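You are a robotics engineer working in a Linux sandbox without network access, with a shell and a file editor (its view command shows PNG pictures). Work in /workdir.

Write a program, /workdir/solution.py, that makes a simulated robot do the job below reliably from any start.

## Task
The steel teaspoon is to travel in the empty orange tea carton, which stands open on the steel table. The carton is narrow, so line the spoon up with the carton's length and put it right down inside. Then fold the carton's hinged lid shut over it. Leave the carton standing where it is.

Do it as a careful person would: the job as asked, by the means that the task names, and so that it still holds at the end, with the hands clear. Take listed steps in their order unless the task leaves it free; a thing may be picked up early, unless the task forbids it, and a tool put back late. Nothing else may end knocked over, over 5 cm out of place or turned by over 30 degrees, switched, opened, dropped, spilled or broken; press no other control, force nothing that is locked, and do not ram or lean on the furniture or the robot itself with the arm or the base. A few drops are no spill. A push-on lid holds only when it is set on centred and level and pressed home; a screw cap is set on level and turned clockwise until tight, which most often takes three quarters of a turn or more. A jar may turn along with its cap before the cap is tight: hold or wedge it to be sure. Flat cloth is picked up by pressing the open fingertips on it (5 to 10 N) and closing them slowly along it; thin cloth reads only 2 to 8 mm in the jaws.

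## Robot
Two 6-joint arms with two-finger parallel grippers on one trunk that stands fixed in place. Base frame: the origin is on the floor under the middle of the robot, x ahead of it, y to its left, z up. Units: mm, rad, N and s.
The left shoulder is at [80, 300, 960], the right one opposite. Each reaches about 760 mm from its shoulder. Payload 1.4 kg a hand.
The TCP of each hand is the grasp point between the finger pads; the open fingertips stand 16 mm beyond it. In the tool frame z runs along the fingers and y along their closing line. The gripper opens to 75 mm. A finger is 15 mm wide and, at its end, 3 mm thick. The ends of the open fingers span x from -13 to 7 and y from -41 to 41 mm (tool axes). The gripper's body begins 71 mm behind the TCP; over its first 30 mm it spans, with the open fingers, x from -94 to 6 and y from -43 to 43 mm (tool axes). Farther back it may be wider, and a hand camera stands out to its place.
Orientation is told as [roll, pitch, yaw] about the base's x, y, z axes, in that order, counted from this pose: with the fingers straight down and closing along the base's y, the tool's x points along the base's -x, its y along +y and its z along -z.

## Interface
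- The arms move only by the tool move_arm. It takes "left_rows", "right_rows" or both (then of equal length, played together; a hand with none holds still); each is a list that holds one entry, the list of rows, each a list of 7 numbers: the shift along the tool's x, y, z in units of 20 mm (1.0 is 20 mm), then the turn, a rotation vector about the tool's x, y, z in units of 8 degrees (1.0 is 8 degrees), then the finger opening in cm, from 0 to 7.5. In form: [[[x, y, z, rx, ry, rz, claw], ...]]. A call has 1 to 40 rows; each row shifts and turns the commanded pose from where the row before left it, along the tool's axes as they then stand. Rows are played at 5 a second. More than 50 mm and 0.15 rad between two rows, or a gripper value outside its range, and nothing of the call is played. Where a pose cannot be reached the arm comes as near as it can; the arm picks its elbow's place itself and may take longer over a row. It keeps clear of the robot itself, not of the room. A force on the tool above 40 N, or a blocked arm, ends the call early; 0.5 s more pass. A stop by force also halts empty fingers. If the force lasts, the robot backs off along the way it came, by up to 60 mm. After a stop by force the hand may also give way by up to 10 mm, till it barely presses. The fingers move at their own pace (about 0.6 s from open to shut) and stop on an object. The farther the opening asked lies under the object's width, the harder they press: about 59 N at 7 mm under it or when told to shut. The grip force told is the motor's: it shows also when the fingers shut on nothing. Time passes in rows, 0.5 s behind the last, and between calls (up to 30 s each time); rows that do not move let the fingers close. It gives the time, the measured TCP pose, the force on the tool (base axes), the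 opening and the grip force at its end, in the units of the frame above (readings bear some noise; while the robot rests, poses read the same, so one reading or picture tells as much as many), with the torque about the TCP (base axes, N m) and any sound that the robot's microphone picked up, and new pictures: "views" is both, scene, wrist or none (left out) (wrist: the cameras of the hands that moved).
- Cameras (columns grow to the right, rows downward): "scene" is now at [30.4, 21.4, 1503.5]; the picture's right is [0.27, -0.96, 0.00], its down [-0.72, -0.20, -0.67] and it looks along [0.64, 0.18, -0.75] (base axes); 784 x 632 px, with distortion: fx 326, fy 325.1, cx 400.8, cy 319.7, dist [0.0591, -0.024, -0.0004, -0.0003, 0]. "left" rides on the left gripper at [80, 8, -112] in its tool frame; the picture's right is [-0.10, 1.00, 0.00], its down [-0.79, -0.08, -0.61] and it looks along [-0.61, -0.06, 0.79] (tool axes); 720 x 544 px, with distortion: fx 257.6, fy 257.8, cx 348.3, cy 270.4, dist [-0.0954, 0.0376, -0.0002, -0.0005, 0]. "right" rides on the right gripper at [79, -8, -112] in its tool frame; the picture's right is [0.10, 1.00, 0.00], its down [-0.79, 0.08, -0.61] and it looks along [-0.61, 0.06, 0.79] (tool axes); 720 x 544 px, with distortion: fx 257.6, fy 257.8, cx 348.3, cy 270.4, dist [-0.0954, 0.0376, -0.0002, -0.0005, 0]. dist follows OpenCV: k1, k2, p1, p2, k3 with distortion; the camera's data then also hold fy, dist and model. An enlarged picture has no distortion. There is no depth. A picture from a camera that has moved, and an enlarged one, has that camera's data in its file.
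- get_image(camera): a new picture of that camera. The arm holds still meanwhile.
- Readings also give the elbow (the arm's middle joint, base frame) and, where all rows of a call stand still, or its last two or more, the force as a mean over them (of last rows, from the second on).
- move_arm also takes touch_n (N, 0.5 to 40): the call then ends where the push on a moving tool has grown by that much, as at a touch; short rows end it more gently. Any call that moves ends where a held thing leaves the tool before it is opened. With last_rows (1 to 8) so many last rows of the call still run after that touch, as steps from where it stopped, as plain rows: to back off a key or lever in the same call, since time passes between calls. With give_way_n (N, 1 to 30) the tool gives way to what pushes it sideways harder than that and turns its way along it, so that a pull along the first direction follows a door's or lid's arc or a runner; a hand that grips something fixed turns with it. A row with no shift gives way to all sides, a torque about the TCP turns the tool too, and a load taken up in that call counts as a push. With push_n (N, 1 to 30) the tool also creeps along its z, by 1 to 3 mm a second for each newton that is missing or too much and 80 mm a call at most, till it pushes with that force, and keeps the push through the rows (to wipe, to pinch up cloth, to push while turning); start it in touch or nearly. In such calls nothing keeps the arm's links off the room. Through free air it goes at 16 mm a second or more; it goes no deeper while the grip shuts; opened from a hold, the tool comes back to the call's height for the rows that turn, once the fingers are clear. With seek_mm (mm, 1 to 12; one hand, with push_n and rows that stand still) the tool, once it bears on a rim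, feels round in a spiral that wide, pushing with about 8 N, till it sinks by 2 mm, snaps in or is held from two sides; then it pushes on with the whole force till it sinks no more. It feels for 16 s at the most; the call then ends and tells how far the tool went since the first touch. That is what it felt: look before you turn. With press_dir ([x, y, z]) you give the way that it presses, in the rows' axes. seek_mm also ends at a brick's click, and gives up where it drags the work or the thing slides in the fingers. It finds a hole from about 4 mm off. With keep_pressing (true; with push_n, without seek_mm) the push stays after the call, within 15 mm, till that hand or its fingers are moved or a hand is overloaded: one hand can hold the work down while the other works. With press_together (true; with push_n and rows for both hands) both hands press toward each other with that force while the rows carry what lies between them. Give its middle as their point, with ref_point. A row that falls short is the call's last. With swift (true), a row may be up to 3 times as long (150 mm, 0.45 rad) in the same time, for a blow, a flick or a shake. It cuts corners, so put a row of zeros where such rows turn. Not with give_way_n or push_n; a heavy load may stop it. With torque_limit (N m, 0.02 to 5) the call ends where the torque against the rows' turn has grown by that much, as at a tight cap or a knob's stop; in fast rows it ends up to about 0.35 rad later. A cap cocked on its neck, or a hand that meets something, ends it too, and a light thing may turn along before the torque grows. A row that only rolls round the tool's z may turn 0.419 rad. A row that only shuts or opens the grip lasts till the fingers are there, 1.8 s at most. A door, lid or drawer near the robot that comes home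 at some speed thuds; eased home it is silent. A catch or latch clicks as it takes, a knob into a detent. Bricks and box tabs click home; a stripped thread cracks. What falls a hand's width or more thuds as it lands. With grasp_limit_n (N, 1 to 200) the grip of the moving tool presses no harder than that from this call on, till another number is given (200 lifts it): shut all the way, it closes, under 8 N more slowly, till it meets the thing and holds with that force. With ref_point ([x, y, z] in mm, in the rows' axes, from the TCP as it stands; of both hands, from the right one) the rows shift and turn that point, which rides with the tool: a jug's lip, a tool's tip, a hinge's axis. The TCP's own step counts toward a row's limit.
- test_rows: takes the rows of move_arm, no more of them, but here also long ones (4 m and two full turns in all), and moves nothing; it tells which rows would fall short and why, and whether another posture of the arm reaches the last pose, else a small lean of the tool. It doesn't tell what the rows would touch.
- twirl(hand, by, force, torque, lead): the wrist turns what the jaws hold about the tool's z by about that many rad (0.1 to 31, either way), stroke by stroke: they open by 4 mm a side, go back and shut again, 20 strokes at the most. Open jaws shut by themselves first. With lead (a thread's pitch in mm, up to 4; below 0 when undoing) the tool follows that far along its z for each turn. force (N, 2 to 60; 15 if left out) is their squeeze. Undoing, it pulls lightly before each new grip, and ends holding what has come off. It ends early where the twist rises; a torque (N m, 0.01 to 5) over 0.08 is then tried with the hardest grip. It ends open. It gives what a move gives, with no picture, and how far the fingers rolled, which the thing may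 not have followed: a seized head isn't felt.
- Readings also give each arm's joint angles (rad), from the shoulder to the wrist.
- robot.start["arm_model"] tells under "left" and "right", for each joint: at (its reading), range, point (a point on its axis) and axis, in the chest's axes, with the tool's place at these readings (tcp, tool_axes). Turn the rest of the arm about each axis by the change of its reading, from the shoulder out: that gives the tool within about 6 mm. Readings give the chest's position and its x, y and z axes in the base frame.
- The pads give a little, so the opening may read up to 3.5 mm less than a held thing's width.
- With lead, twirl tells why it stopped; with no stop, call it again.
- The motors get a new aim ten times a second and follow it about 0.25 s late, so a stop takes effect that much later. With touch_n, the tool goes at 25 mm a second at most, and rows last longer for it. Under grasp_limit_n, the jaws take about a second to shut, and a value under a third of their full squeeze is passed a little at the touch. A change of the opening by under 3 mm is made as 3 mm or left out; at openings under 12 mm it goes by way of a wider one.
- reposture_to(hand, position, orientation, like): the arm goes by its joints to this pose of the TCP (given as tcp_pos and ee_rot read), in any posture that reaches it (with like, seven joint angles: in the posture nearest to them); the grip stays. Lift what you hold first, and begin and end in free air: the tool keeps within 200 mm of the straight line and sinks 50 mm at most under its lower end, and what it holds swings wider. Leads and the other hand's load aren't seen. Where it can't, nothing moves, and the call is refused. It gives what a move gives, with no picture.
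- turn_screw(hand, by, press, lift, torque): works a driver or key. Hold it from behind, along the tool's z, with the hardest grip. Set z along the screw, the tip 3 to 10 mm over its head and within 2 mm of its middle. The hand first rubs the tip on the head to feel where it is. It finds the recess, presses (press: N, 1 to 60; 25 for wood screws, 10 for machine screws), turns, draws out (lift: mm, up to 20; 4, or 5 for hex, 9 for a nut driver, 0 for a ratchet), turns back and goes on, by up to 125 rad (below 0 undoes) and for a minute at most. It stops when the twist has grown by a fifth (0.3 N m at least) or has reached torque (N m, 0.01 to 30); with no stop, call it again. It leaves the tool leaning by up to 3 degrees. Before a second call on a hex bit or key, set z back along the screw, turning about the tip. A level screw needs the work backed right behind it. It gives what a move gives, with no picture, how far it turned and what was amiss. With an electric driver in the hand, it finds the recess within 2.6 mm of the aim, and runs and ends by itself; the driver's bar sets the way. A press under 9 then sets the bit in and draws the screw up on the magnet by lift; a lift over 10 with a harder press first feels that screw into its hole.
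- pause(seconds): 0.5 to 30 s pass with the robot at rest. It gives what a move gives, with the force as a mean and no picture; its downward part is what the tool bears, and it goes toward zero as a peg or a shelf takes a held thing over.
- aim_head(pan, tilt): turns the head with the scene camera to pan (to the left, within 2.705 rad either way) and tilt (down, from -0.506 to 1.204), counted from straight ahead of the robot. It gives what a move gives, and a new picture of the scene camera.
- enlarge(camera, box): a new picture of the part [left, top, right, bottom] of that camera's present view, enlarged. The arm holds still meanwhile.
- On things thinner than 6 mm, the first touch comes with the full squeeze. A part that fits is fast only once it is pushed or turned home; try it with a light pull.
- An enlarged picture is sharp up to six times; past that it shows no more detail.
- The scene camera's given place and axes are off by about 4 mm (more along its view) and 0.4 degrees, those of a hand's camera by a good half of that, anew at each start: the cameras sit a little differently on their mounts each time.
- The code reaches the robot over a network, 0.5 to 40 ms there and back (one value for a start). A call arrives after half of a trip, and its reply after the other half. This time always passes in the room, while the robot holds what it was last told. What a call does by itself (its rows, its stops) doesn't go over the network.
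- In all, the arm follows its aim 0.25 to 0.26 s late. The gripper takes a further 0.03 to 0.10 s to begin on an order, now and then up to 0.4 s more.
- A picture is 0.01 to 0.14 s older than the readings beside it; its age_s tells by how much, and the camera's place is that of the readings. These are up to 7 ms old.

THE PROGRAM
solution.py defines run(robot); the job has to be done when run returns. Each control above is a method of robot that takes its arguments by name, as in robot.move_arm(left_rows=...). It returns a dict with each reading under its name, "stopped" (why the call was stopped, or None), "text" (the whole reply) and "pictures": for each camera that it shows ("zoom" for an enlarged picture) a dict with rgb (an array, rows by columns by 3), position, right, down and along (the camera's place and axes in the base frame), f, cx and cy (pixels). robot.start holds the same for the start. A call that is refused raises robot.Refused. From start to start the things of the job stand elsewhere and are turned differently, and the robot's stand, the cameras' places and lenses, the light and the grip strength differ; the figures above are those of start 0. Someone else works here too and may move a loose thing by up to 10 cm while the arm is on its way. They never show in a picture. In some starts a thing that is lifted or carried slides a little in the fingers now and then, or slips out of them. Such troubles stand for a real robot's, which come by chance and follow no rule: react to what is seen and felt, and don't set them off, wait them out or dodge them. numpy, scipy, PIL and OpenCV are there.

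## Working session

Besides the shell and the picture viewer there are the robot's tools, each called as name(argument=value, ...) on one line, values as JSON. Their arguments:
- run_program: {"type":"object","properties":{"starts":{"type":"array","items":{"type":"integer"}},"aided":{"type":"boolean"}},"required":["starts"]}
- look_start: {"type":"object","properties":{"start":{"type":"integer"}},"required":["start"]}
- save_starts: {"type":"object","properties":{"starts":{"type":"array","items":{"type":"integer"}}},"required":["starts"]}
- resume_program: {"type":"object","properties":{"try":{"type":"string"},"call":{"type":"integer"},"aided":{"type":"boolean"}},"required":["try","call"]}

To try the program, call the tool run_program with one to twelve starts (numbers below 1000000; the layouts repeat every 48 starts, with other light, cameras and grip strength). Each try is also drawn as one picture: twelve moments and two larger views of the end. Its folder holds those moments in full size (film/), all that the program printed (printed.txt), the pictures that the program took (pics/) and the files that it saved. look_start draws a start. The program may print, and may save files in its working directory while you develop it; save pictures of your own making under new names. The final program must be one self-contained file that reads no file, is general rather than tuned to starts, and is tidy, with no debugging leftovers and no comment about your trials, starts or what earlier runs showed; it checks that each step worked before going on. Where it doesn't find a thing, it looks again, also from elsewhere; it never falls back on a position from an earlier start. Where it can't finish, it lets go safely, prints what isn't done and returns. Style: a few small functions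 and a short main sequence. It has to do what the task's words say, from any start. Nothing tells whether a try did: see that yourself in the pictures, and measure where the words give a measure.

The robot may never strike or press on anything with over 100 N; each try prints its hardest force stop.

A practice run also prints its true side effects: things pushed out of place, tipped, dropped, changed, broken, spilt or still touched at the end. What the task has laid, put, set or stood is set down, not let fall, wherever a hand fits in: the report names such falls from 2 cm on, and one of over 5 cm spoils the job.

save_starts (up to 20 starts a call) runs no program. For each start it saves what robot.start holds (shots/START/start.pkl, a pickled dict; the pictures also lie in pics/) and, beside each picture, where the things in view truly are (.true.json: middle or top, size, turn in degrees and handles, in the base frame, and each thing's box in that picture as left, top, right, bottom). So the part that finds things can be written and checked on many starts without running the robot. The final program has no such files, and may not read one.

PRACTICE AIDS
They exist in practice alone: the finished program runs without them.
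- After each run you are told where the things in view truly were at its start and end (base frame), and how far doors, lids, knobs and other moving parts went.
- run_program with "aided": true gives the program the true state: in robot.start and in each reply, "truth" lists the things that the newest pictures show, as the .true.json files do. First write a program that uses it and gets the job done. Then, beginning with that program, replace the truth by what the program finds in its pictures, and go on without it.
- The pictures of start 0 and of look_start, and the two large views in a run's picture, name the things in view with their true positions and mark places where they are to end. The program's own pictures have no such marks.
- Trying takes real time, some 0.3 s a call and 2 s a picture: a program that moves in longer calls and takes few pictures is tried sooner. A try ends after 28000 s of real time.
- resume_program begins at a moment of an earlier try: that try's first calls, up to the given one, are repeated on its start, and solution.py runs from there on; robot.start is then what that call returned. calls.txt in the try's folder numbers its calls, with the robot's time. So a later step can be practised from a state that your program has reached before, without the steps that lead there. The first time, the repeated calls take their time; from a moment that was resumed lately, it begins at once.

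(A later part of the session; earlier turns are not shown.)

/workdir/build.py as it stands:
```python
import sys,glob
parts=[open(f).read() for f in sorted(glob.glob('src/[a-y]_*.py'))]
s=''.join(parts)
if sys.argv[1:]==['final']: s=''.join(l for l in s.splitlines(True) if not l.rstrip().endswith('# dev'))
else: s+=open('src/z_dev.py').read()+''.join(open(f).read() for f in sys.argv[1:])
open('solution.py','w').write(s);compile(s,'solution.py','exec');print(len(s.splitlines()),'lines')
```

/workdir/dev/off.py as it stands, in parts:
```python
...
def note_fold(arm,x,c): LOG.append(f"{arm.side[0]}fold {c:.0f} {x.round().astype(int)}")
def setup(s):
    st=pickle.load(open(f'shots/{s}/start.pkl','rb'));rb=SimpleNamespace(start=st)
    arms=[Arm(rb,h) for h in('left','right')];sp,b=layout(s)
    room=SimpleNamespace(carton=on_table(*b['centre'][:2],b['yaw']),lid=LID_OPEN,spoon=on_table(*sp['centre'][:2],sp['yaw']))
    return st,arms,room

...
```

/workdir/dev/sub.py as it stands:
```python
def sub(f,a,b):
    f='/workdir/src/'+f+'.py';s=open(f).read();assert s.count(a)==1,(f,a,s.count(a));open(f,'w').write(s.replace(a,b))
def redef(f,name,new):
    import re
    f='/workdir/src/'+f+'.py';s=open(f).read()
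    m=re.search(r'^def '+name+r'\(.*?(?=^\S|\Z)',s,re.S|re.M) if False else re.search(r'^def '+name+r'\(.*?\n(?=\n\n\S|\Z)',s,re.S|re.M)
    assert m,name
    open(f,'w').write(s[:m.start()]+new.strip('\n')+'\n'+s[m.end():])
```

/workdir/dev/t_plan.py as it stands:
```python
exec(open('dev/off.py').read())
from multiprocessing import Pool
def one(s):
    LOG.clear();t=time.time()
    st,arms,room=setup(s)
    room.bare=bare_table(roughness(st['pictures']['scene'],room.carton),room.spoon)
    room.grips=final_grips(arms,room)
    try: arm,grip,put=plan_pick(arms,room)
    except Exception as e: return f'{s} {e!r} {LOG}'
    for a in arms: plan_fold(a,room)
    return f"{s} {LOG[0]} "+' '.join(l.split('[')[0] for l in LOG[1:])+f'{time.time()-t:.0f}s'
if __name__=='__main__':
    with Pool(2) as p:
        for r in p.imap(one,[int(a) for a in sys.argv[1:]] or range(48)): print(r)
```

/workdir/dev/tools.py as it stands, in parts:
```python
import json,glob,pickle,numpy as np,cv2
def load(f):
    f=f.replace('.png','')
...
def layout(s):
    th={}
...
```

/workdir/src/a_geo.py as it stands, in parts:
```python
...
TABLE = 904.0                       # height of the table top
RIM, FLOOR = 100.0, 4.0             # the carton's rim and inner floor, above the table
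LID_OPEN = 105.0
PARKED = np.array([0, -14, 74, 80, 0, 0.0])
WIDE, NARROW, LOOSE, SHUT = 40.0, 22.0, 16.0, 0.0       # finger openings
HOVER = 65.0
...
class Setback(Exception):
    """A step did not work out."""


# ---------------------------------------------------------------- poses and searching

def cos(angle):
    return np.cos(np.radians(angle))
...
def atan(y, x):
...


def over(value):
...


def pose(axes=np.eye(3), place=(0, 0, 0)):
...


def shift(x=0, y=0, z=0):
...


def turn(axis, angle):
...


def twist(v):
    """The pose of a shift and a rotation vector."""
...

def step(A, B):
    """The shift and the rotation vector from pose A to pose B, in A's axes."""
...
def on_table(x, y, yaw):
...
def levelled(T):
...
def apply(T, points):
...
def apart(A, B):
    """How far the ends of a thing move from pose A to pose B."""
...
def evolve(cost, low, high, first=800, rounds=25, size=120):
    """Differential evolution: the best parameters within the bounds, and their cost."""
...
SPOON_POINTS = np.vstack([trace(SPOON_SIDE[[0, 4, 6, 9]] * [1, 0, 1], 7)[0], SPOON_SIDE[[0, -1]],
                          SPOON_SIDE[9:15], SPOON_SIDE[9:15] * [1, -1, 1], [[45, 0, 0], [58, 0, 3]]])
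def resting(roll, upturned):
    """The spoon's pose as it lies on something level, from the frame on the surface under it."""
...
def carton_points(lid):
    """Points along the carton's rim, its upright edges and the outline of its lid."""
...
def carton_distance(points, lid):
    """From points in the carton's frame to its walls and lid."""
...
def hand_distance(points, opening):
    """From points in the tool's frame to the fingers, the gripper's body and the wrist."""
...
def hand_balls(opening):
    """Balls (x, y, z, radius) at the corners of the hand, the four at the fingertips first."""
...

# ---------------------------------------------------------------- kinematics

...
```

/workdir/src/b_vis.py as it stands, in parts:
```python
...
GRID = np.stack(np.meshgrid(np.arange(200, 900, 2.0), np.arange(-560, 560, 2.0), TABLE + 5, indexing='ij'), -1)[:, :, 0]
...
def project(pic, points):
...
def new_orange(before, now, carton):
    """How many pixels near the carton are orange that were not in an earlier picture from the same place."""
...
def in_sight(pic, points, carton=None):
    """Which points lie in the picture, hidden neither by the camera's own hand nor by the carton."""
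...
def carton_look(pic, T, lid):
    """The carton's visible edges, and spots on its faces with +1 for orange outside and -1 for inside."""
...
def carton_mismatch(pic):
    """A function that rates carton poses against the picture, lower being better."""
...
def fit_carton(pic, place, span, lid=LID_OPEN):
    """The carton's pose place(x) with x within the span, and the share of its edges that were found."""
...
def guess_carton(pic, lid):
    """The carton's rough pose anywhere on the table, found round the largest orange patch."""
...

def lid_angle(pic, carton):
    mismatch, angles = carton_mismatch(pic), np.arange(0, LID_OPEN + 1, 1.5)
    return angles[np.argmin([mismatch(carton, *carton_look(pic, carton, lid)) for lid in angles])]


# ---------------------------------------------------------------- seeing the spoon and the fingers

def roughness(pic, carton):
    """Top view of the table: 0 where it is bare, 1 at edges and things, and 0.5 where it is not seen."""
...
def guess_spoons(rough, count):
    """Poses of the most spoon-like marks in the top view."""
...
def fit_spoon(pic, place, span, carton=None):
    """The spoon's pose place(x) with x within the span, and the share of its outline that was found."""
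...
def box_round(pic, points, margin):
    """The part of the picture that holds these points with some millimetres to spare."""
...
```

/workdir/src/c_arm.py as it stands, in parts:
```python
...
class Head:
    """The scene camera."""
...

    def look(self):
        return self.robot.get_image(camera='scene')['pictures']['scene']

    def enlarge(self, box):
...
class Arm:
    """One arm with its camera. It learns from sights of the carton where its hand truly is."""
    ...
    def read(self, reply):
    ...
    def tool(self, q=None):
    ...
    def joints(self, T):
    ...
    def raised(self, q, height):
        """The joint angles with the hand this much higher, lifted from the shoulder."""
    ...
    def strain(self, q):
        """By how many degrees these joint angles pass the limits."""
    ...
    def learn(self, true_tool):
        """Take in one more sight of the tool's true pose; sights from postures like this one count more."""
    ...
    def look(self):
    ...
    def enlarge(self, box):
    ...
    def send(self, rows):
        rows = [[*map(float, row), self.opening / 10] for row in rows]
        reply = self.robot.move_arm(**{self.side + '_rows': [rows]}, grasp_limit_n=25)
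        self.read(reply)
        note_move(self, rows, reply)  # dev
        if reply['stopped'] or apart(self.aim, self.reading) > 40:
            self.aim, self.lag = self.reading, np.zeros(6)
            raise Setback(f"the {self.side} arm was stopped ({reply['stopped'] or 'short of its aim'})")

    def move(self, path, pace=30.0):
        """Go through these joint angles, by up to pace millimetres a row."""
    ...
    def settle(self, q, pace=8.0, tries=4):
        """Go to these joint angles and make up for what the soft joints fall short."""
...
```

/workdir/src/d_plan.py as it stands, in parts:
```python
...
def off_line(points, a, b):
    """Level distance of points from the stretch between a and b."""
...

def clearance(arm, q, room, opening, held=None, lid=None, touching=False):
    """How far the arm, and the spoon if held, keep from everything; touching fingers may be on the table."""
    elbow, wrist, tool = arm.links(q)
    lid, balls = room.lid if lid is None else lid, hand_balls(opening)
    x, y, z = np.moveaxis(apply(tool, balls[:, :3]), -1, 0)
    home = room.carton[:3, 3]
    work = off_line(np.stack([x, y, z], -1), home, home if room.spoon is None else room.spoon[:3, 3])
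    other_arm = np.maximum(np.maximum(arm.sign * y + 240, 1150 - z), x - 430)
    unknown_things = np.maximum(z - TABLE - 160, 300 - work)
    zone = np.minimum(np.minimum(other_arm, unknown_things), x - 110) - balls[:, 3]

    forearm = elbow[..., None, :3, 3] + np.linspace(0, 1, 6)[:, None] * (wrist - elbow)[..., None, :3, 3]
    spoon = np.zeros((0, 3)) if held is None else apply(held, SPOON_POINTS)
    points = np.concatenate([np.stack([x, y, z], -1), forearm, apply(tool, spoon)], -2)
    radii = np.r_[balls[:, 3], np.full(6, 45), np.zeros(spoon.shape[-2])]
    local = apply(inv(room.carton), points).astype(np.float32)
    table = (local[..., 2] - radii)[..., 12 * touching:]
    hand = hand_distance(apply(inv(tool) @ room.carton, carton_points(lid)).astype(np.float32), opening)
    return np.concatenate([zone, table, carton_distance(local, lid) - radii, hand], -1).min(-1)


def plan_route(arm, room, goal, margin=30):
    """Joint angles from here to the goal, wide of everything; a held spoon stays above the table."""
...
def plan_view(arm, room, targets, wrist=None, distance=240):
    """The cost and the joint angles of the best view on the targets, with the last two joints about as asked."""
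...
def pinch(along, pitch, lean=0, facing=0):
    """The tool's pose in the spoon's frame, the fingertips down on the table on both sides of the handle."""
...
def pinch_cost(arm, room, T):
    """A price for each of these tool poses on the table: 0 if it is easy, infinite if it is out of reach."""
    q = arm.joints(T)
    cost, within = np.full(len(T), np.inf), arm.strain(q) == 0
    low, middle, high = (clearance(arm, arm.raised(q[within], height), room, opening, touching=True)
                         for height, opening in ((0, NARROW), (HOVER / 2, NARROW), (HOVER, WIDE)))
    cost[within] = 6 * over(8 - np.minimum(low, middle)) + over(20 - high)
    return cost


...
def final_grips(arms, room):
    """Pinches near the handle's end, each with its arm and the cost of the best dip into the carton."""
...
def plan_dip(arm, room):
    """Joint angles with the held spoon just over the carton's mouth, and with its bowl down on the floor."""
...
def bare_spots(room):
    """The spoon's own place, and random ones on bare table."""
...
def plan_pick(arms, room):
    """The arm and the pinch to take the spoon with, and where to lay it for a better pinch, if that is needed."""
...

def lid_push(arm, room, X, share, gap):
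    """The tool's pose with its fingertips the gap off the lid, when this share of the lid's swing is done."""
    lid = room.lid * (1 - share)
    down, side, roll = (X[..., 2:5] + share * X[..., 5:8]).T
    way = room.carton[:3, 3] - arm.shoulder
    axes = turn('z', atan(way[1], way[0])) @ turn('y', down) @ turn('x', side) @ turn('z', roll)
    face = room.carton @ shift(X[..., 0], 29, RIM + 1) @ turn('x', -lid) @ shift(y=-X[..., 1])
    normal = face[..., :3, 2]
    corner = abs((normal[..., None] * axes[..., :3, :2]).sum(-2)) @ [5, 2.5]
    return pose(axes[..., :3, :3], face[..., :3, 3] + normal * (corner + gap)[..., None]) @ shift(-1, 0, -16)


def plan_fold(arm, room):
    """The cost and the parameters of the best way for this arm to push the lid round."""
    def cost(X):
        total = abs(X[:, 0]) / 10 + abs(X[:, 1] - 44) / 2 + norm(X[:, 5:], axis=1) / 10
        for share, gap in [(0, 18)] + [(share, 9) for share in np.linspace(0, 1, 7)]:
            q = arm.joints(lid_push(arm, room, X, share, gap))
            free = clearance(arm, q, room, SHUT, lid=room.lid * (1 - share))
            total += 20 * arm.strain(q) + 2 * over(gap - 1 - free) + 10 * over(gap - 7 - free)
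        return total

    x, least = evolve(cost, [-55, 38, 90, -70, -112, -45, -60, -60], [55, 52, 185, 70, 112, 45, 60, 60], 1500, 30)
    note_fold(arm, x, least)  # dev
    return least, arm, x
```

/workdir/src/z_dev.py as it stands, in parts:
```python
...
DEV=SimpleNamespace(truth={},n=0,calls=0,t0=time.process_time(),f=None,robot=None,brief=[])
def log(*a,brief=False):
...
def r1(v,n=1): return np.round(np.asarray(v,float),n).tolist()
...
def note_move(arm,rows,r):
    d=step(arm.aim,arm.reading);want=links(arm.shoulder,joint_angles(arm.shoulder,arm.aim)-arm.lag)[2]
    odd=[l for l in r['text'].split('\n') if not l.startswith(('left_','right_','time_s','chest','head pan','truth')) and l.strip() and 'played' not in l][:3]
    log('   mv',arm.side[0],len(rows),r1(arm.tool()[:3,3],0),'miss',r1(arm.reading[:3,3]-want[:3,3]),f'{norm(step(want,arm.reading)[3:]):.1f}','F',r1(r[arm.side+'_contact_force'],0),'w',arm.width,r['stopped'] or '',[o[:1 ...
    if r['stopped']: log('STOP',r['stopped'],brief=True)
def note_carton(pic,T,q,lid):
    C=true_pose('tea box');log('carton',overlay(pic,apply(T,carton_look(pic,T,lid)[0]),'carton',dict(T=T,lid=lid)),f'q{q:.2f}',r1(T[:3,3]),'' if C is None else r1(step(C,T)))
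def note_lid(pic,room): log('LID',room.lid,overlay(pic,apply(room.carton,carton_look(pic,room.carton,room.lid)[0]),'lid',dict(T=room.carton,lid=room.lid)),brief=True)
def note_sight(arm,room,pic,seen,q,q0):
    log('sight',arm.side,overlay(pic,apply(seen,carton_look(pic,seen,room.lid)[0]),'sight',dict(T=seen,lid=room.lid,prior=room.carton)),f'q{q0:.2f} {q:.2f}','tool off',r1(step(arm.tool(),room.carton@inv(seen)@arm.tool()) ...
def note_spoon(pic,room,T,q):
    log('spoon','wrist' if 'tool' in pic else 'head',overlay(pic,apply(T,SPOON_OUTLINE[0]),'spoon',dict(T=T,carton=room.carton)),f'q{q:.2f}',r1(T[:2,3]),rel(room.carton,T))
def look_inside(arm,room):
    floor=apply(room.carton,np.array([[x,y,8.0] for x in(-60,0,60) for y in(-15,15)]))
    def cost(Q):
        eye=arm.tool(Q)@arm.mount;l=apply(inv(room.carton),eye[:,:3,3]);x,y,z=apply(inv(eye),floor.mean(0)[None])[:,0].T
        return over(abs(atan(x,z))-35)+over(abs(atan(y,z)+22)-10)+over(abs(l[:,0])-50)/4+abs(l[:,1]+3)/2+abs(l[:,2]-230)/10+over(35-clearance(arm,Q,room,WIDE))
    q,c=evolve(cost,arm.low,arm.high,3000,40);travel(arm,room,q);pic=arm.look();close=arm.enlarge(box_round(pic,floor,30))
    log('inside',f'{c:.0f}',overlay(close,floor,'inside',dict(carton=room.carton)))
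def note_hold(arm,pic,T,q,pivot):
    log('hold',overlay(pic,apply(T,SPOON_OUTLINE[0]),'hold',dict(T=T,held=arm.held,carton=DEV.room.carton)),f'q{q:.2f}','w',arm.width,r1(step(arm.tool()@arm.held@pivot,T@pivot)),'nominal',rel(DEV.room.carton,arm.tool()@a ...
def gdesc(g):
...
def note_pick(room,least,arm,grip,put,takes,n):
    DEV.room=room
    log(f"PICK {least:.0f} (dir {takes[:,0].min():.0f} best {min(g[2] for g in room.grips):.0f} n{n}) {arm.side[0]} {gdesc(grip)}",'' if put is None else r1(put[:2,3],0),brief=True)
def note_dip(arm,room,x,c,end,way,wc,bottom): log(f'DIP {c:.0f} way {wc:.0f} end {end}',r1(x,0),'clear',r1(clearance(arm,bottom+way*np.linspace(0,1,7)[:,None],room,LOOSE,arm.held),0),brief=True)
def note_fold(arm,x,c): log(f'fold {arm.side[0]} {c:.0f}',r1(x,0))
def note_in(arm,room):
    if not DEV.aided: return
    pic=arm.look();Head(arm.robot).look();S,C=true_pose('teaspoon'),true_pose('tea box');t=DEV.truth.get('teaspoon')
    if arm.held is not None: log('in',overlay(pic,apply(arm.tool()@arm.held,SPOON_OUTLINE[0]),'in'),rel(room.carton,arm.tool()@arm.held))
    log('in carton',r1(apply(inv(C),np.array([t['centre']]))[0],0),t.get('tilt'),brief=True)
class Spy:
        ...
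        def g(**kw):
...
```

```bash
cd /workdir && python - <<'EOF'
exec(open('dev/sub.py').read())
sub('d_plan','''def clearance(arm, q, room, opening, held=None, lid=None, touching=False):
    """How far the arm, and the spoon if held, keep from everything; touching fingers may be on the table."""''','''def clearance(arm, q, room, opening, held=None, lid=None, touching=None):
    """How far the arm, and the spoon if held, keep from everything but the 'table' or 'lid' that the fingers touch."""''')
sub('d_plan','''    table = (local[..., 2] - radii)[..., 12 * touching:]
    hand = hand_distance(apply(inv(tool) @ room.carton, carton_points(lid)).astype(np.float32), opening)
    return np.concatenate([zone, table, carton_distance(local, lid) - radii, hand], -1).min(-1)''','''    table = (local[..., 2] - radii)[..., 12 * (touching == 'table'):]
    carton = (carton_distance(local, lid) - radii)[..., 12 * (touching == 'lid'):]
    edges = apply(inv(tool) @ room.carton, carton_points(lid)).astype(np.float32)
    hand = hand_distance(edges, opening) + (touching == 'lid') * 2 * over(edges[..., 2] + 40)
    return np.concatenate([zone, table, carton, hand], -1).min(-1)''')
sub('d_plan',"touching=True","touching='table'")
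sub('a_geo','''# ---------------------------------------------------------------- kinematics''','''SHUT_FINGERS = np.vstack([np.linspace(*hand_balls(SHUT)[[k, k + 8], :3], 16) for k in range(4)])


# ---------------------------------------------------------------- kinematics''')
redef('d_plan','lid_push','''
def lid_push(arm, room, X, share, gap=0):
    """Joint angles with the shut fingers the gap off the lid when this share of its swing is done,
    and how far the fingertips then reach past the lid's face."""
    down, side, roll = (X[..., 2:5] + share * X[..., 5:8]).T
    way = room.carton[:3, 3] - arm.shoulder
    axes = turn('z', atan(way[1], way[0])) @ turn('y', down) @ turn('x', side) @ turn('z', roll)
    face = room.carton @ shift(0, 29, RIM + 1) @ turn('x', -room.lid * (1 - share))
    spot = shift(X[..., 0], -X[..., 1] - share * (44 - X[..., 1]))
    hand = spot @ pose((inv(face) @ axes)[..., :3, :3]) @ shift(-1, 0, -16)
    x, y, z = np.moveaxis(apply(hand, SHUT_FINGERS), -1, 0)
    past = (-z * (abs(x) < 77) * (-y < 59 + 11 * (abs(x - 6) < 38))).max(-1)
    return arm.joints(face @ shift(z=past + gap) @ hand), past
''')
redef('d_plan','plan_fold','''
def plan_fold(arm, room):
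    """The cost and the parameters of the best way for this arm to push the lid round."""
    def cost(X):
        start = arm.raised(lid_push(arm, room, X, 0, 15)[0], 40)
        total = (abs(X[:, 0]) / 10 + abs(X[:, 1] - 43) + norm(X[:, 5:], axis=1) / 10 + 20 * arm.strain(start)
                 + over(15 - clearance(arm, start, room, SHUT)))
        for share in np.linspace(0, 1, 6):
            q, past = lid_push(arm, room, X, share)
            free = clearance(arm, q, room, SHUT, lid=room.lid * (1 - share), touching='lid')
            flank = abs(arm.tool(q)[:, :3, 2] @ (room.carton @ turn('x', -room.lid * (1 - share)))[:3, 2] + 1)
            total += 20 * arm.strain(q) + 2 * over(15 - free) + over(past - 5) / 2 + 100 * over(flank - 1.85)
        return total

    x, least = evolve(cost, [-58, 38, 90, -70, -112, -45, -60, -60], [58, 50, 185, 70, 112, 45, 60, 60], 2500, 35)
    note_fold(arm, x, least)  # dev
    return least, arm, x
''')
EOF
cat > dev/t_fold.py <<'EOF'
exec(open('dev/off.py').read())
for s in (13,14,39,45,46,47,22,9,0,17):
    st,arms,room=setup(s);c=room.carton;out=f"{s} {c[:2,3]} yaw {atan(c[1,0],c[0,0]):.0f}"
    for arm in arms:
        t=time.time();P=[plan_fold(arm,room) for _ in range(3)];c,_,x=min(P,key=lambda p:p[0])
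        out+=f"\n   {arm.side} {[int(p[0]) for p in P]} {x.round()} past "+str([int(lid_push(arm,room,x,sh)[1]) for sh in np.linspace(0,1,6)])+f' {(time.time()-t)/3:.1f}'
    print(out)
EOF
python dev/t_fold.py
```

```text
13 [587. 118.] yaw -91
   left [20, 26, 19] [-58.  45. 123.  41.  48.   8.  12.   5.] past [15, 10, 8, 5, 5, 5] 0.7
   right [22, 20, 17] [ 57.  43.  96. -41. -16.  12.  -6. -26.] past [15, 7, 7, 6, 5, 5] 0.7
14 [639. 249.] yaw -76
   left [25, 27, 28] [-58.  44. 107.  43.  36.  32.   4.  18.] past [20, 12, 9, 5, 5, 4] 0.6
   right [3369, 3398, 3772] [ 58.  42.  91.  17. 110.  -8.   6. -22.] past [30, 30, 29, 24, 12, 6] 0.7
39 [635.  43.] yaw -83
   left [28, 26, 24] [-58.  43. 112.  35.  33.  19. -19. -31.] past [17, 13, 12, 5, 5, 4] 0.7
   right [38, 43, 32] [ 58.  47.  97. -33. -32.  18. -17.   0.] past [22, 14, 12, 9, 5, 5] 0.6
45 [610. 122.] yaw -94
   left [24, 27, 27] [-58.  43. 117.  42.  46.  20.   6.   6.] past [21, 13, 10, 6, 5, 4] 0.6
   right [25, 21, 19] [ 58.  43.  94. -35. -16.  12.  -6. -22.] past [17, 8, 7, 6, 5, 5] 0.7
46 [651. 207.] yaw -112
   left [33, 32, 32] [ 57.  43. 124. -18. 112.  26.  31. -11.] past [28, 21, 9, 4, 2, 1] 0.8
   right [29, 30, 22] [ 58.  50.  90. -13. -10.  10. -33. -60.] past [8, 7, 4, 3, 3, 4] 0.9
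47 [644.  63.] yaw -97
   left [36, 37, 36] [-58.  43. 103.  26. -16.  26.  -0.   8.] past [27, 26, 15, 7, 5, 4] 0.9
   right [23, 22, 23] [ 58.  43. 100. -29. -23.  16.  -6. -37.] past [19, 10, 9, 6, 4, 4] 0.9
22 [573. 191.] yaw -57
   left [9, 9, 10] [-55.  43. 138.  33.  44.   0.   0.  -0.] past [12, 4, 3, 4, 4, 4] 0.8
   right [112, 130, 112] [ 58.  43.  95.  24.  91.  18. -17.   3.] past [27, 28, 26, 13, 5, 2] 0.8
9 [593. 121.] yaw -124
   left [24, 24, 29] [ 58.  46. 110. -48. -42.  26.  -3. -10.] past [19, 11, 9, 6, 5, 4] 0.9
   right [8, 8, 9] [ 39.  43. 114. -18. -20.   3.  -6.  -2.] past [11, 4, 3, 4, 5, 4] 0.9
0 [619.   1.] yaw 84
   left [0, 0, 0] [ -0.  43. 113. -15.  -3.  -0.  -0.  -0.] past [3, 1, 0, 2, 3, 4] 0.9
   right [0, 0, 0] [  0.  43. 118.  19.  -9.  -0.   0.  -0.] past [3, 2, 0, 2, 3, 4] 0.9
17 [761.  46.] yaw 151
   left [6, 5, 5] [ 47.  43.  96. -36. -56.   5.  -2.  -3.] past [5, 3, 2, 2, 3, 4] 0.9
   right [5, 5, 5] [  49.   43.  100.  -27. -100.    1.   -1.    1.] past [1, 0, 1, 2, 2, 4] 0.9
```

```bash
cd /workdir && cat > src/e_task.py <<'EOF'


# ---------------------------------------------------------------- finding things

def travel(arm, room, goal):
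    arm.lag = np.zeros(6)
    if abs(goal - arm.q).max() > 3:
        arm.move(plan_route(arm, room, goal))


def refit_carton(head, pic, room, rough):
    """Measure the carton and its lid in an enlarged picture, from a rough pose; tells whether it was there."""
    def place(x):
        return rough @ shift(*x.T[:3]) @ turn('z', x.T[3])

    close = head.enlarge(box_round(pic, apply(rough, carton_points(LID_OPEN)), 35))
    fits = [fit_carton(close, place, np.array([16, 16, 8, 8.0]), lid) for lid in {room.lid, lid_angle(close, rough)}]
    T, quality = max(fits, key=lambda fit: fit[1])
    if quality > 0.7:
        ray = T[:3, 3] - close['position']
        room.carton, room.lid = levelled(shift(*ray * (TABLE - T[2, 3]) / ray[2]) @ T), lid_angle(close, T)
        room.picture = pic
    note_carton(close, T, quality, room.lid)  # dev
    return quality > 0.7


def find_carton(head, room):
    """Find the carton where it last was, or else anywhere; tells whether it has moved."""
    before = room.carton
    for pan in (None, 0.2, -0.2, 0.6):
        pic = head.look(pan)
        if (before is not None and refit_carton(head, pic, room, before)
                or refit_carton(head, pic, room, guess_carton(pic, room.lid))):
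            moved = before is None or apart(before, room.carton) > 3
            room.grips = None if moved else room.grips
            return moved
    raise Setback('the carton was not found')


def check_carton(head, room):
    """Make sure that the carton has not been moved since it was last found."""
    count = new_orange(room.picture, head.look(), room.carton)
    log('new orange', count)  # dev
    if count > 25:
        raise Setback('the carton has been moved')


def sight_hand(arm, room, span):
    """Learn where the hand truly is from how its camera sees the carton; tells whether it saw it."""
    pic, tool, seen = arm.look(), arm.tool(), room.carton
    if in_sight(pic, apply(seen, carton_points(room.lid))).mean() < 0.6:
        return False

    def place(x):
        return tool @ twist(x) @ inv(tool) @ seen

    seen, quality = fit_carton(pic, place, np.repeat(span, 3), room.lid)
    first = quality  # dev
    close = arm.enlarge(box_round(pic, apply(seen, carton_points(room.lid)), 20))
    seen, quality = fit_carton(close, place, np.repeat([3, 1.5], 3), room.lid)
    note_sight(arm, room, close, seen, quality, first)  # dev
    if quality > 0.73:
        arm.learn(room.carton @ inv(seen) @ tool)
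    return quality > 0.73


def measure_arms(head, arms, room):
    """Learn each arm's errors from three sights of the carton."""
    for arm in arms:
        arm.sights, arm.error = [], np.zeros(9)
        for wrist in ((20, -60), (-20, 60), (0, 0), (-20, -80), (20, 80), (0, 30), (0, -30)):
            if len(arm.sights) < 3:
                travel(arm, room, plan_view(arm, room, apply(room.carton, carton_points(room.lid)[::8]), wrist)[2])
                if not sight_hand(arm, room, (10.0, 4.0) if arm.sights else (18.0, 8.0)):
                    check_carton(head, room)
        travel(arm, room, PARKED)
    if find_carton(head, room) or min(len(arm.sights) for arm in arms) < 2:
        raise Setback('the arms could not be measured against the carton')
    room.measured = True


def best_spoon(pic, room, frames, span):
    """The best fit of the spoon, either way up, near these level frames: its frame, its pose there, its quality."""
    fits = []
    for frame, upturned in product(frames, (False, True)):
        T, quality = fit_spoon(pic, lambda x: frame @ shift(*x.T[:2]) @ turn('z', x.T[2]) @ resting(x.T[3], upturned),
                               np.array(span, float), room.carton)
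        fits.append((quality - 0.03 * upturned, T))
    quality, T = max(fits, key=lambda fit: fit[0])
    note_spoon(pic, room, T, quality, [f[0] for f in fits])  # dev
    return T if quality > 0.55 else None


def refit_spoon(eye, pic, room, rough):
    """Measure the spoon on the table in an enlarged picture, from a rough pose; tells whether it was there."""
    T = best_spoon(eye.enlarge(box_round(pic, apply(rough, SPOON_POINTS), 40)), room, [rough], [25, 18, 14, 18])
    if T is not None:
        room.spoon = levelled(T @ shift(z=7))
        room.posture = inv(room.spoon) @ T
    return T is not None


def sight_spoon(eye, room):
    """Look for the spoon anywhere on the table; tells whether it was found."""
    pic = eye.look()
    return any(refit_spoon(eye, pic, room, guess) for guess in guess_spoons(roughness(pic, room.carton), 3))


def sight_inside(arms, room):
    """Look into the carton; tells whether the spoon lies on its floor."""
    floor = apply(room.carton, np.array(list(product((-55, 0, 55), (-14, 14), [FLOOR + 5]))))
    _, arm, q = min((plan_view(arm, room, floor, distance=230) for arm in arms), key=lambda plan: plan[0])
    log('inside view', f'{_:.0f}')  # dev
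    travel(arm, room, q)
    close = arm.enlarge(box_round(arm.look(), floor, 30))
    travel(arm, room, PARKED)
    frames = room.carton @ shift(z=FLOOR) @ turn('z', np.array([0, 180]))
    return best_spoon(close, room, frames, [8, 20, 14, 25]) is not None


def search_table(arms, room):
    """Look for the spoon with the hands' cameras, behind the carton first; tells whether it was found."""
    home = room.carton[:3, 3]
    away = on_table(*home[:2], atan(home[1], home[0]))
    for (x, y), arm in product(((110, 0), (0, -190), (0, 190)), arms[::-1]):
        cost, _, q = plan_view(arm, room, apply(away, np.array([[x, y - 50, 5], [x, y + 50, 5.0]])), distance=280)
        log('search view', x, y, arm.side, f'{cost:.0f}')  # dev
        if cost < 60:
            travel(arm, room, q)
            found = sight_spoon(arm, room)
            travel(arm, room, PARKED)
            if found:
                return True
    return False


def find_spoon(head, arms, room):
    """Tells whether the spoon is in the carton; if it is not, it has been found on the table."""
    if room.released and sight_inside(arms, room):
        return True
    if sight_spoon(head, room) or search_table(arms, room):
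        return False
    if room.released or sight_inside(arms, room):
        return True
    raise Setback('the spoon was not found')


# ---------------------------------------------------------------- handling

def bear_down(arm, q):
    """Go down to these joint angles and on, till something bears the hand."""
    heights = []
    while len(heights) < 3 or heights[-3] - heights[-1] > 2:
        if len(heights) == 8:
            raise Setback(f'the {arm.side} hand met nothing where it should have')
        arm.move([arm.raised(q, -3 * len(heights))], 4)
        heights.append(arm.tool()[2, 3])
    log('touch', r1(np.array(heights) - arm.tool(q)[2, 3]), 'tool axes', r1(step(arm.tool(q), arm.tool())))  # dev


def touch_table(arm, q):
    for height in (25, 16, 8):
        arm.settle(arm.raised(q, height), tries=1)
    bear_down(arm, q)


def check_grip(arm):
    if not 3 < arm.width < 12:
        raise Slip('the spoon is not held by its edges')


def check_hold(arm):
    """Measure how the spoon now sits in the fingers."""
    pic, spoon = arm.look(), arm.tool() @ arm.held
    check_grip(arm)
    pivot = shift(*apply(inv(arm.held), np.array([[1, 0, 14.0]]))[0])
    close = arm.enlarge(box_round(pic, apply(spoon, SPOON_POINTS), 25))
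    T, quality = fit_spoon(close, lambda x: spoon @ pivot @ twist(x) @ inv(pivot), np.array([8, 1, 1.5, 15, 12, 8.0]))
    note_hold(arm, close, T, quality, pivot)  # dev
    if quality > 0.55:
        arm.held = inv(arm.tool()) @ T


def pick(arm, room, grip):
    arm.grip(WIDE)
    travel(arm, room, arm.raised(arm.joints(room.spoon @ grip), HOVER))
    if not refit_spoon(arm, arm.look(), room, room.spoon):
        raise Setback('the spoon is not where it was')
    q = arm.joints(room.spoon @ grip)
    arm.grip(NARROW)
    touch_table(arm, q)
    if abs(grip[2, 1]) > 0.2:
        arm.grip(13)
        bear_down(arm, q)
    arm.held, room.pinch = inv(grip) @ room.posture, grip
    arm.grip(SHUT)
    arm.move([arm.raised(q, HOVER)], 10)
    check_hold(arm)


def lay(arm, room, T):
    q = arm.joints(T)
    travel(arm, room, arm.raised(q, HOVER))
    touch_table(arm, q)
    arm.grip(NARROW)
    arm.held = None
    arm.move([arm.raised(q, HOVER)], 10)


def lower_into_carton(head, arm, room):
    mouth, bottom = (arm.tool(q) for q in plan_dip(arm, room))
    travel(arm, room, arm.joints(mouth))
    held = arm.held  # dev
    check_hold(arm)  # dev
    arm.held = held  # dev
    sight_hand(arm, room, (7.0, 2.5))
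    way, depth = np.linspace(arm.joints(mouth), arm.joints(bottom), 7), 0
    try:
        for depth, q in enumerate(way):
            arm.settle(q, tries=2 if depth < 6 else 3)
            if depth % 2 == 0:
                check_carton(head, room)
        check_grip(arm)
        note_in(arm, room)  # dev
        arm.grip(LOOSE)
        arm.held, room.released = None, True
        note_in(arm, room)  # dev
    finally:
        for q in way[:depth][::-1]:
            arm.settle(q, tries=1)


def move_spoon(head, arms, room):
    """Take the spoon into the carton, or to a place where it can be gripped for that."""
    room.released = False
    room.bare = bare_table(roughness(room.picture, room.carton), room)
    room.grips = room.grips or final_grips(arms, room)
    arm, grip, put = plan_pick(arms, room)
    pick(arm, room, grip)
    if put is None:
        lower_into_carton(head, arm, room)
    else:
        lay(arm, room, put)


def fold_lid(head, arms, room):
    cost, arm, x = min((plan_fold(arm, room) for arm in arms), key=lambda plan: plan[0])
    log(f'FOLD {arm.side[0]} {cost:.0f}', brief=True)  # dev
    if cost > 200:
        raise Setback('the lid is out of reach')

    def push(share, gap):
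        return lid_push(arm, room, x, share, gap)[0]

    arm.grip(SHUT)
    travel(arm, room, arm.raised(push(0, 15), 40))
    sight_hand(arm, room, (7.0, 2.5))
    arm.settle(push(0, 15), tries=2)
    check_carton(head, room)
    for share in np.linspace(0, 0.9, 8):
        arm.settle(push(share, 1), 5, tries=1)
    room.lid = 0
    arm.move([push(1, 2)], 2)
    bear_down(arm, push(1, 0))
    arm.move([arm.raised(push(1, 0), 40)], 8)


def put_back(head, arm, room):
    """Lay the held spoon down on the nearest free piece of table."""
    upright = pinch((room.pinch @ [1, 0, 16, 1])[0], atan(-room.pinch[0, 2], -room.pinch[2, 2]), 0, 180 * (room.pinch[1, 1] > 0))
    if arm.tool()[2, 3] > TABLE + 100:
        arm.move([arm.raised(arm.q, 60)], 10)
        travel(arm, room, arm.raised(arm.joints(room.spoon @ room.pinch), 220))
        find_carton(head, room)
    spots = bare_spots(room)
    free = carton_distance(apply(inv(room.carton) @ spots, SPOON_POINTS), room.lid).min(-1)
    cost = pinch_cost(arm, room, spots @ upright) + apart(spots, room.spoon) / 40 + 10 * over(20 - free)
    lay(arm, room, spots[cost.argmin()] @ upright)


def clear_hands(head, arms, room):
    """Empty the hands and park them."""
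    for arm in arms:
        if arm.width < 0.5:
            arm.held = None
        if arm.held is not None:
            put_back(head, arm, room)
        if clearance(arm, arm.q, room, arm.opening) < 10:
            arm.move([arm.raised(arm.q, 50)], 10)
        travel(arm, room, PARKED)


def next_step(head, arms, room):
    """See how things stand and do what comes next; tells whether the job is done."""
    find_carton(head, room)
    if not room.measured:
        measure_arms(head, arms, room)
    room.stowed = room.stowed or find_spoon(head, arms, room)
    done = room.stowed and room.lid < 4
    if not room.stowed:
        move_spoon(head, arms, room)
    elif not done:
        fold_lid(head, arms, room)
    return done


def run(robot):
    head, arms = Head(robot), [Arm(robot, 'left'), Arm(robot, 'right')]
    room = SimpleNamespace(carton=None, lid=LID_OPEN, picture=None, bare=None, spoon=None, posture=None, pinch=None,
                           grips=None, measured=False, released=False, stowed=False)
    DEV.room = room  # dev
    for arm in arms:
        arm.opening = WIDE
        arm.move([PARKED])
    patience = 24
    while patience > 0:
        patience -= 1
        try:
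            if room.carton is not None:
                clear_hands(head, arms, room)
            if next_step(head, arms, room):
                log('DONE lid', room.lid, brief=True)  # dev
                return
        except Setback as trouble:
            log('!', str(trouble)[:45], brief=True)  # dev
            patience -= 0 if isinstance(trouble, Slip) else 2
    print('not done')
EOF
python - <<'EOF'
exec(open('dev/sub.py').read())
sub('a_geo','''    """A step did not work out."""
''','''    """A step did not work out."""


class Slip(Setback):
    """The spoon has slipped in the fingers, or out of them."""
''')
sub('c_arm','''    def look(self):
        return self.robot.get_image(camera='scene')''','''    def look(self, pan=None):
        if pan is not None:
            self.robot.aim_head(pan=pan, tilt=0.85)
        return self.robot.get_image(camera='scene')''')
sub('c_arm','''            raise Setback(f"the {self.side} arm''','''            if 'left the tool' in (reply['stopped'] or ''):
                raise Slip('the spoon slipped')
            raise Setback(f"the {self.side} arm''')
redef('b_vis','lid_angle','''
def lid_angle(pic, carton):
    mismatch, angles = carton_mismatch(pic), np.arange(0, LID_OPEN + 1, 1.5)
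    angle = angles[np.argmin([mismatch(carton, *carton_look(pic, carton, lid)) for lid in angles])]
    return LID_OPEN if angle > LID_OPEN - 6 else angle
''')
redef('b_vis','bare_table','''
def bare_table(rough, room):
    """Top view of the distance to the nearest edge or other thing, on the piece of table round the carton."""
    local = apply(inv(room.spoon), GRID)
    own = np.hypot(over(abs(local[..., 0]) - 65), local[..., 1]) < 30
    _, marks, sizes, _ = cv2.connectedComponentsWithStats(((rough > 0.35) & ~own).astype(np.uint8))
    clear = (marks == 0) | (sizes[marks, cv2.CC_STAT_AREA] < 25)
    bare = 2 * cv2.distanceTransform(clear.astype(np.uint8), cv2.DIST_L2, 5)
    _, pieces = cv2.connectedComponents((bare > 18).astype(np.uint8))
    near = off_line(GRID, room.carton[:3, 3], room.spoon[:3, 3]) < 90
    return bare * (pieces == np.bincount(pieces[near & (bare > 18)], minlength=1).argmax())
''')
sub('z_dev',"    if r['stopped']: log('STOP',r['stopped'],brief=True)","    if r['stopped']: log('STOP',r['stopped'],brief='left the tool' not in r['stopped'])")
sub('z_dev',"def note_spoon(pic,room,T,q):","def note_spoon(pic,room,T,q,qs):")
sub('z_dev',"f'q{q:.2f}',r1(T[:2,3]),rel","f'q{q:.2f}',r1(qs,2),r1(T[:2,3]),rel")
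sub('z_dev',"f'q{q:.2f}',r1(T[:3,3]),''","f'q{q:.2f}','lid',lid,r1(T[:3,3]),''")
sub('z_dev',"""    DEV.room=room
""","""    DEV.n+=1;im=room.picture['rgb'][...,::-1].copy()
    for u,v in project(room.picture,GRID[::5,::5][room.bare[::5,::5]>25]): cv2.circle(im,(int(u),int(v)),0,(255,0,0),-1)
    if put is not None: cv2.circle(im,tuple(int(v) for v in project(room.picture,(put@[0,0,16,1])[None,:3])[0]),4,(0,255,0),-1)
    cv2.imwrite(f'o{DEV.n:02d}_bare.jpg',im)
""")
sub('z_dev',"""    log(f"PICK {least:.0f} (dir {takes[:,0].min():.0f} best {min(g[2] for g in room.grips):.0f} n{n}) {arm.side[0]} {gdesc(grip)}",'' if put is None else r1(put[:2,3],0),brief=True)""","""    log(f"(dir {takes[:,0].min():.0f} best {min(g[2] for g in room.grips):.0f} n{n})",'' if put is None else r1(put[:2,3],0))
    log(f"{'PICK' if put is None else 'STAGE'} {least:.0f} {arm.side[0]} {gdesc(grip)}",brief=True)""")
sub('z_dev',"""log(f'DIP {c:.0f} way {wc:.0f} end {end}',r1(x,0),'clear',r1(clearance(arm,bottom+way*np.linspace(0,1,7)[:,None],room,LOOSE,arm.held),0),brief=True)""","""log(f'DIP {c:.0f}/{wc:.0f}',brief=True);log(end,r1(x,0),'clear',r1(clearance(arm,bottom+way*np.linspace(0,1,7)[:,None],room,LOOSE,arm.held),0))""")
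sub('z_dev',"log('in carton',r1(apply(inv(C),np.array([t['centre']]))[0],0),t.get('tilt'),brief=True)","log('in',r1(apply(inv(C),np.array([t['centre']]))[0],0),t.get('tilt'),brief=arm.held is None)")
s=open('src/z_dev.py').read();i=s.index('def look_inside');j=s.index('def note_hold');open('src/z_dev.py','w').write(s[:i]+s[j:])
sub('z_dev',"[-700:]","[-400:]")
EOF
sed -i 's/room.carton),room.spoon)/room.carton),room)/' dev/t_plan.py; python build.py
```

```text
1216 lines
```

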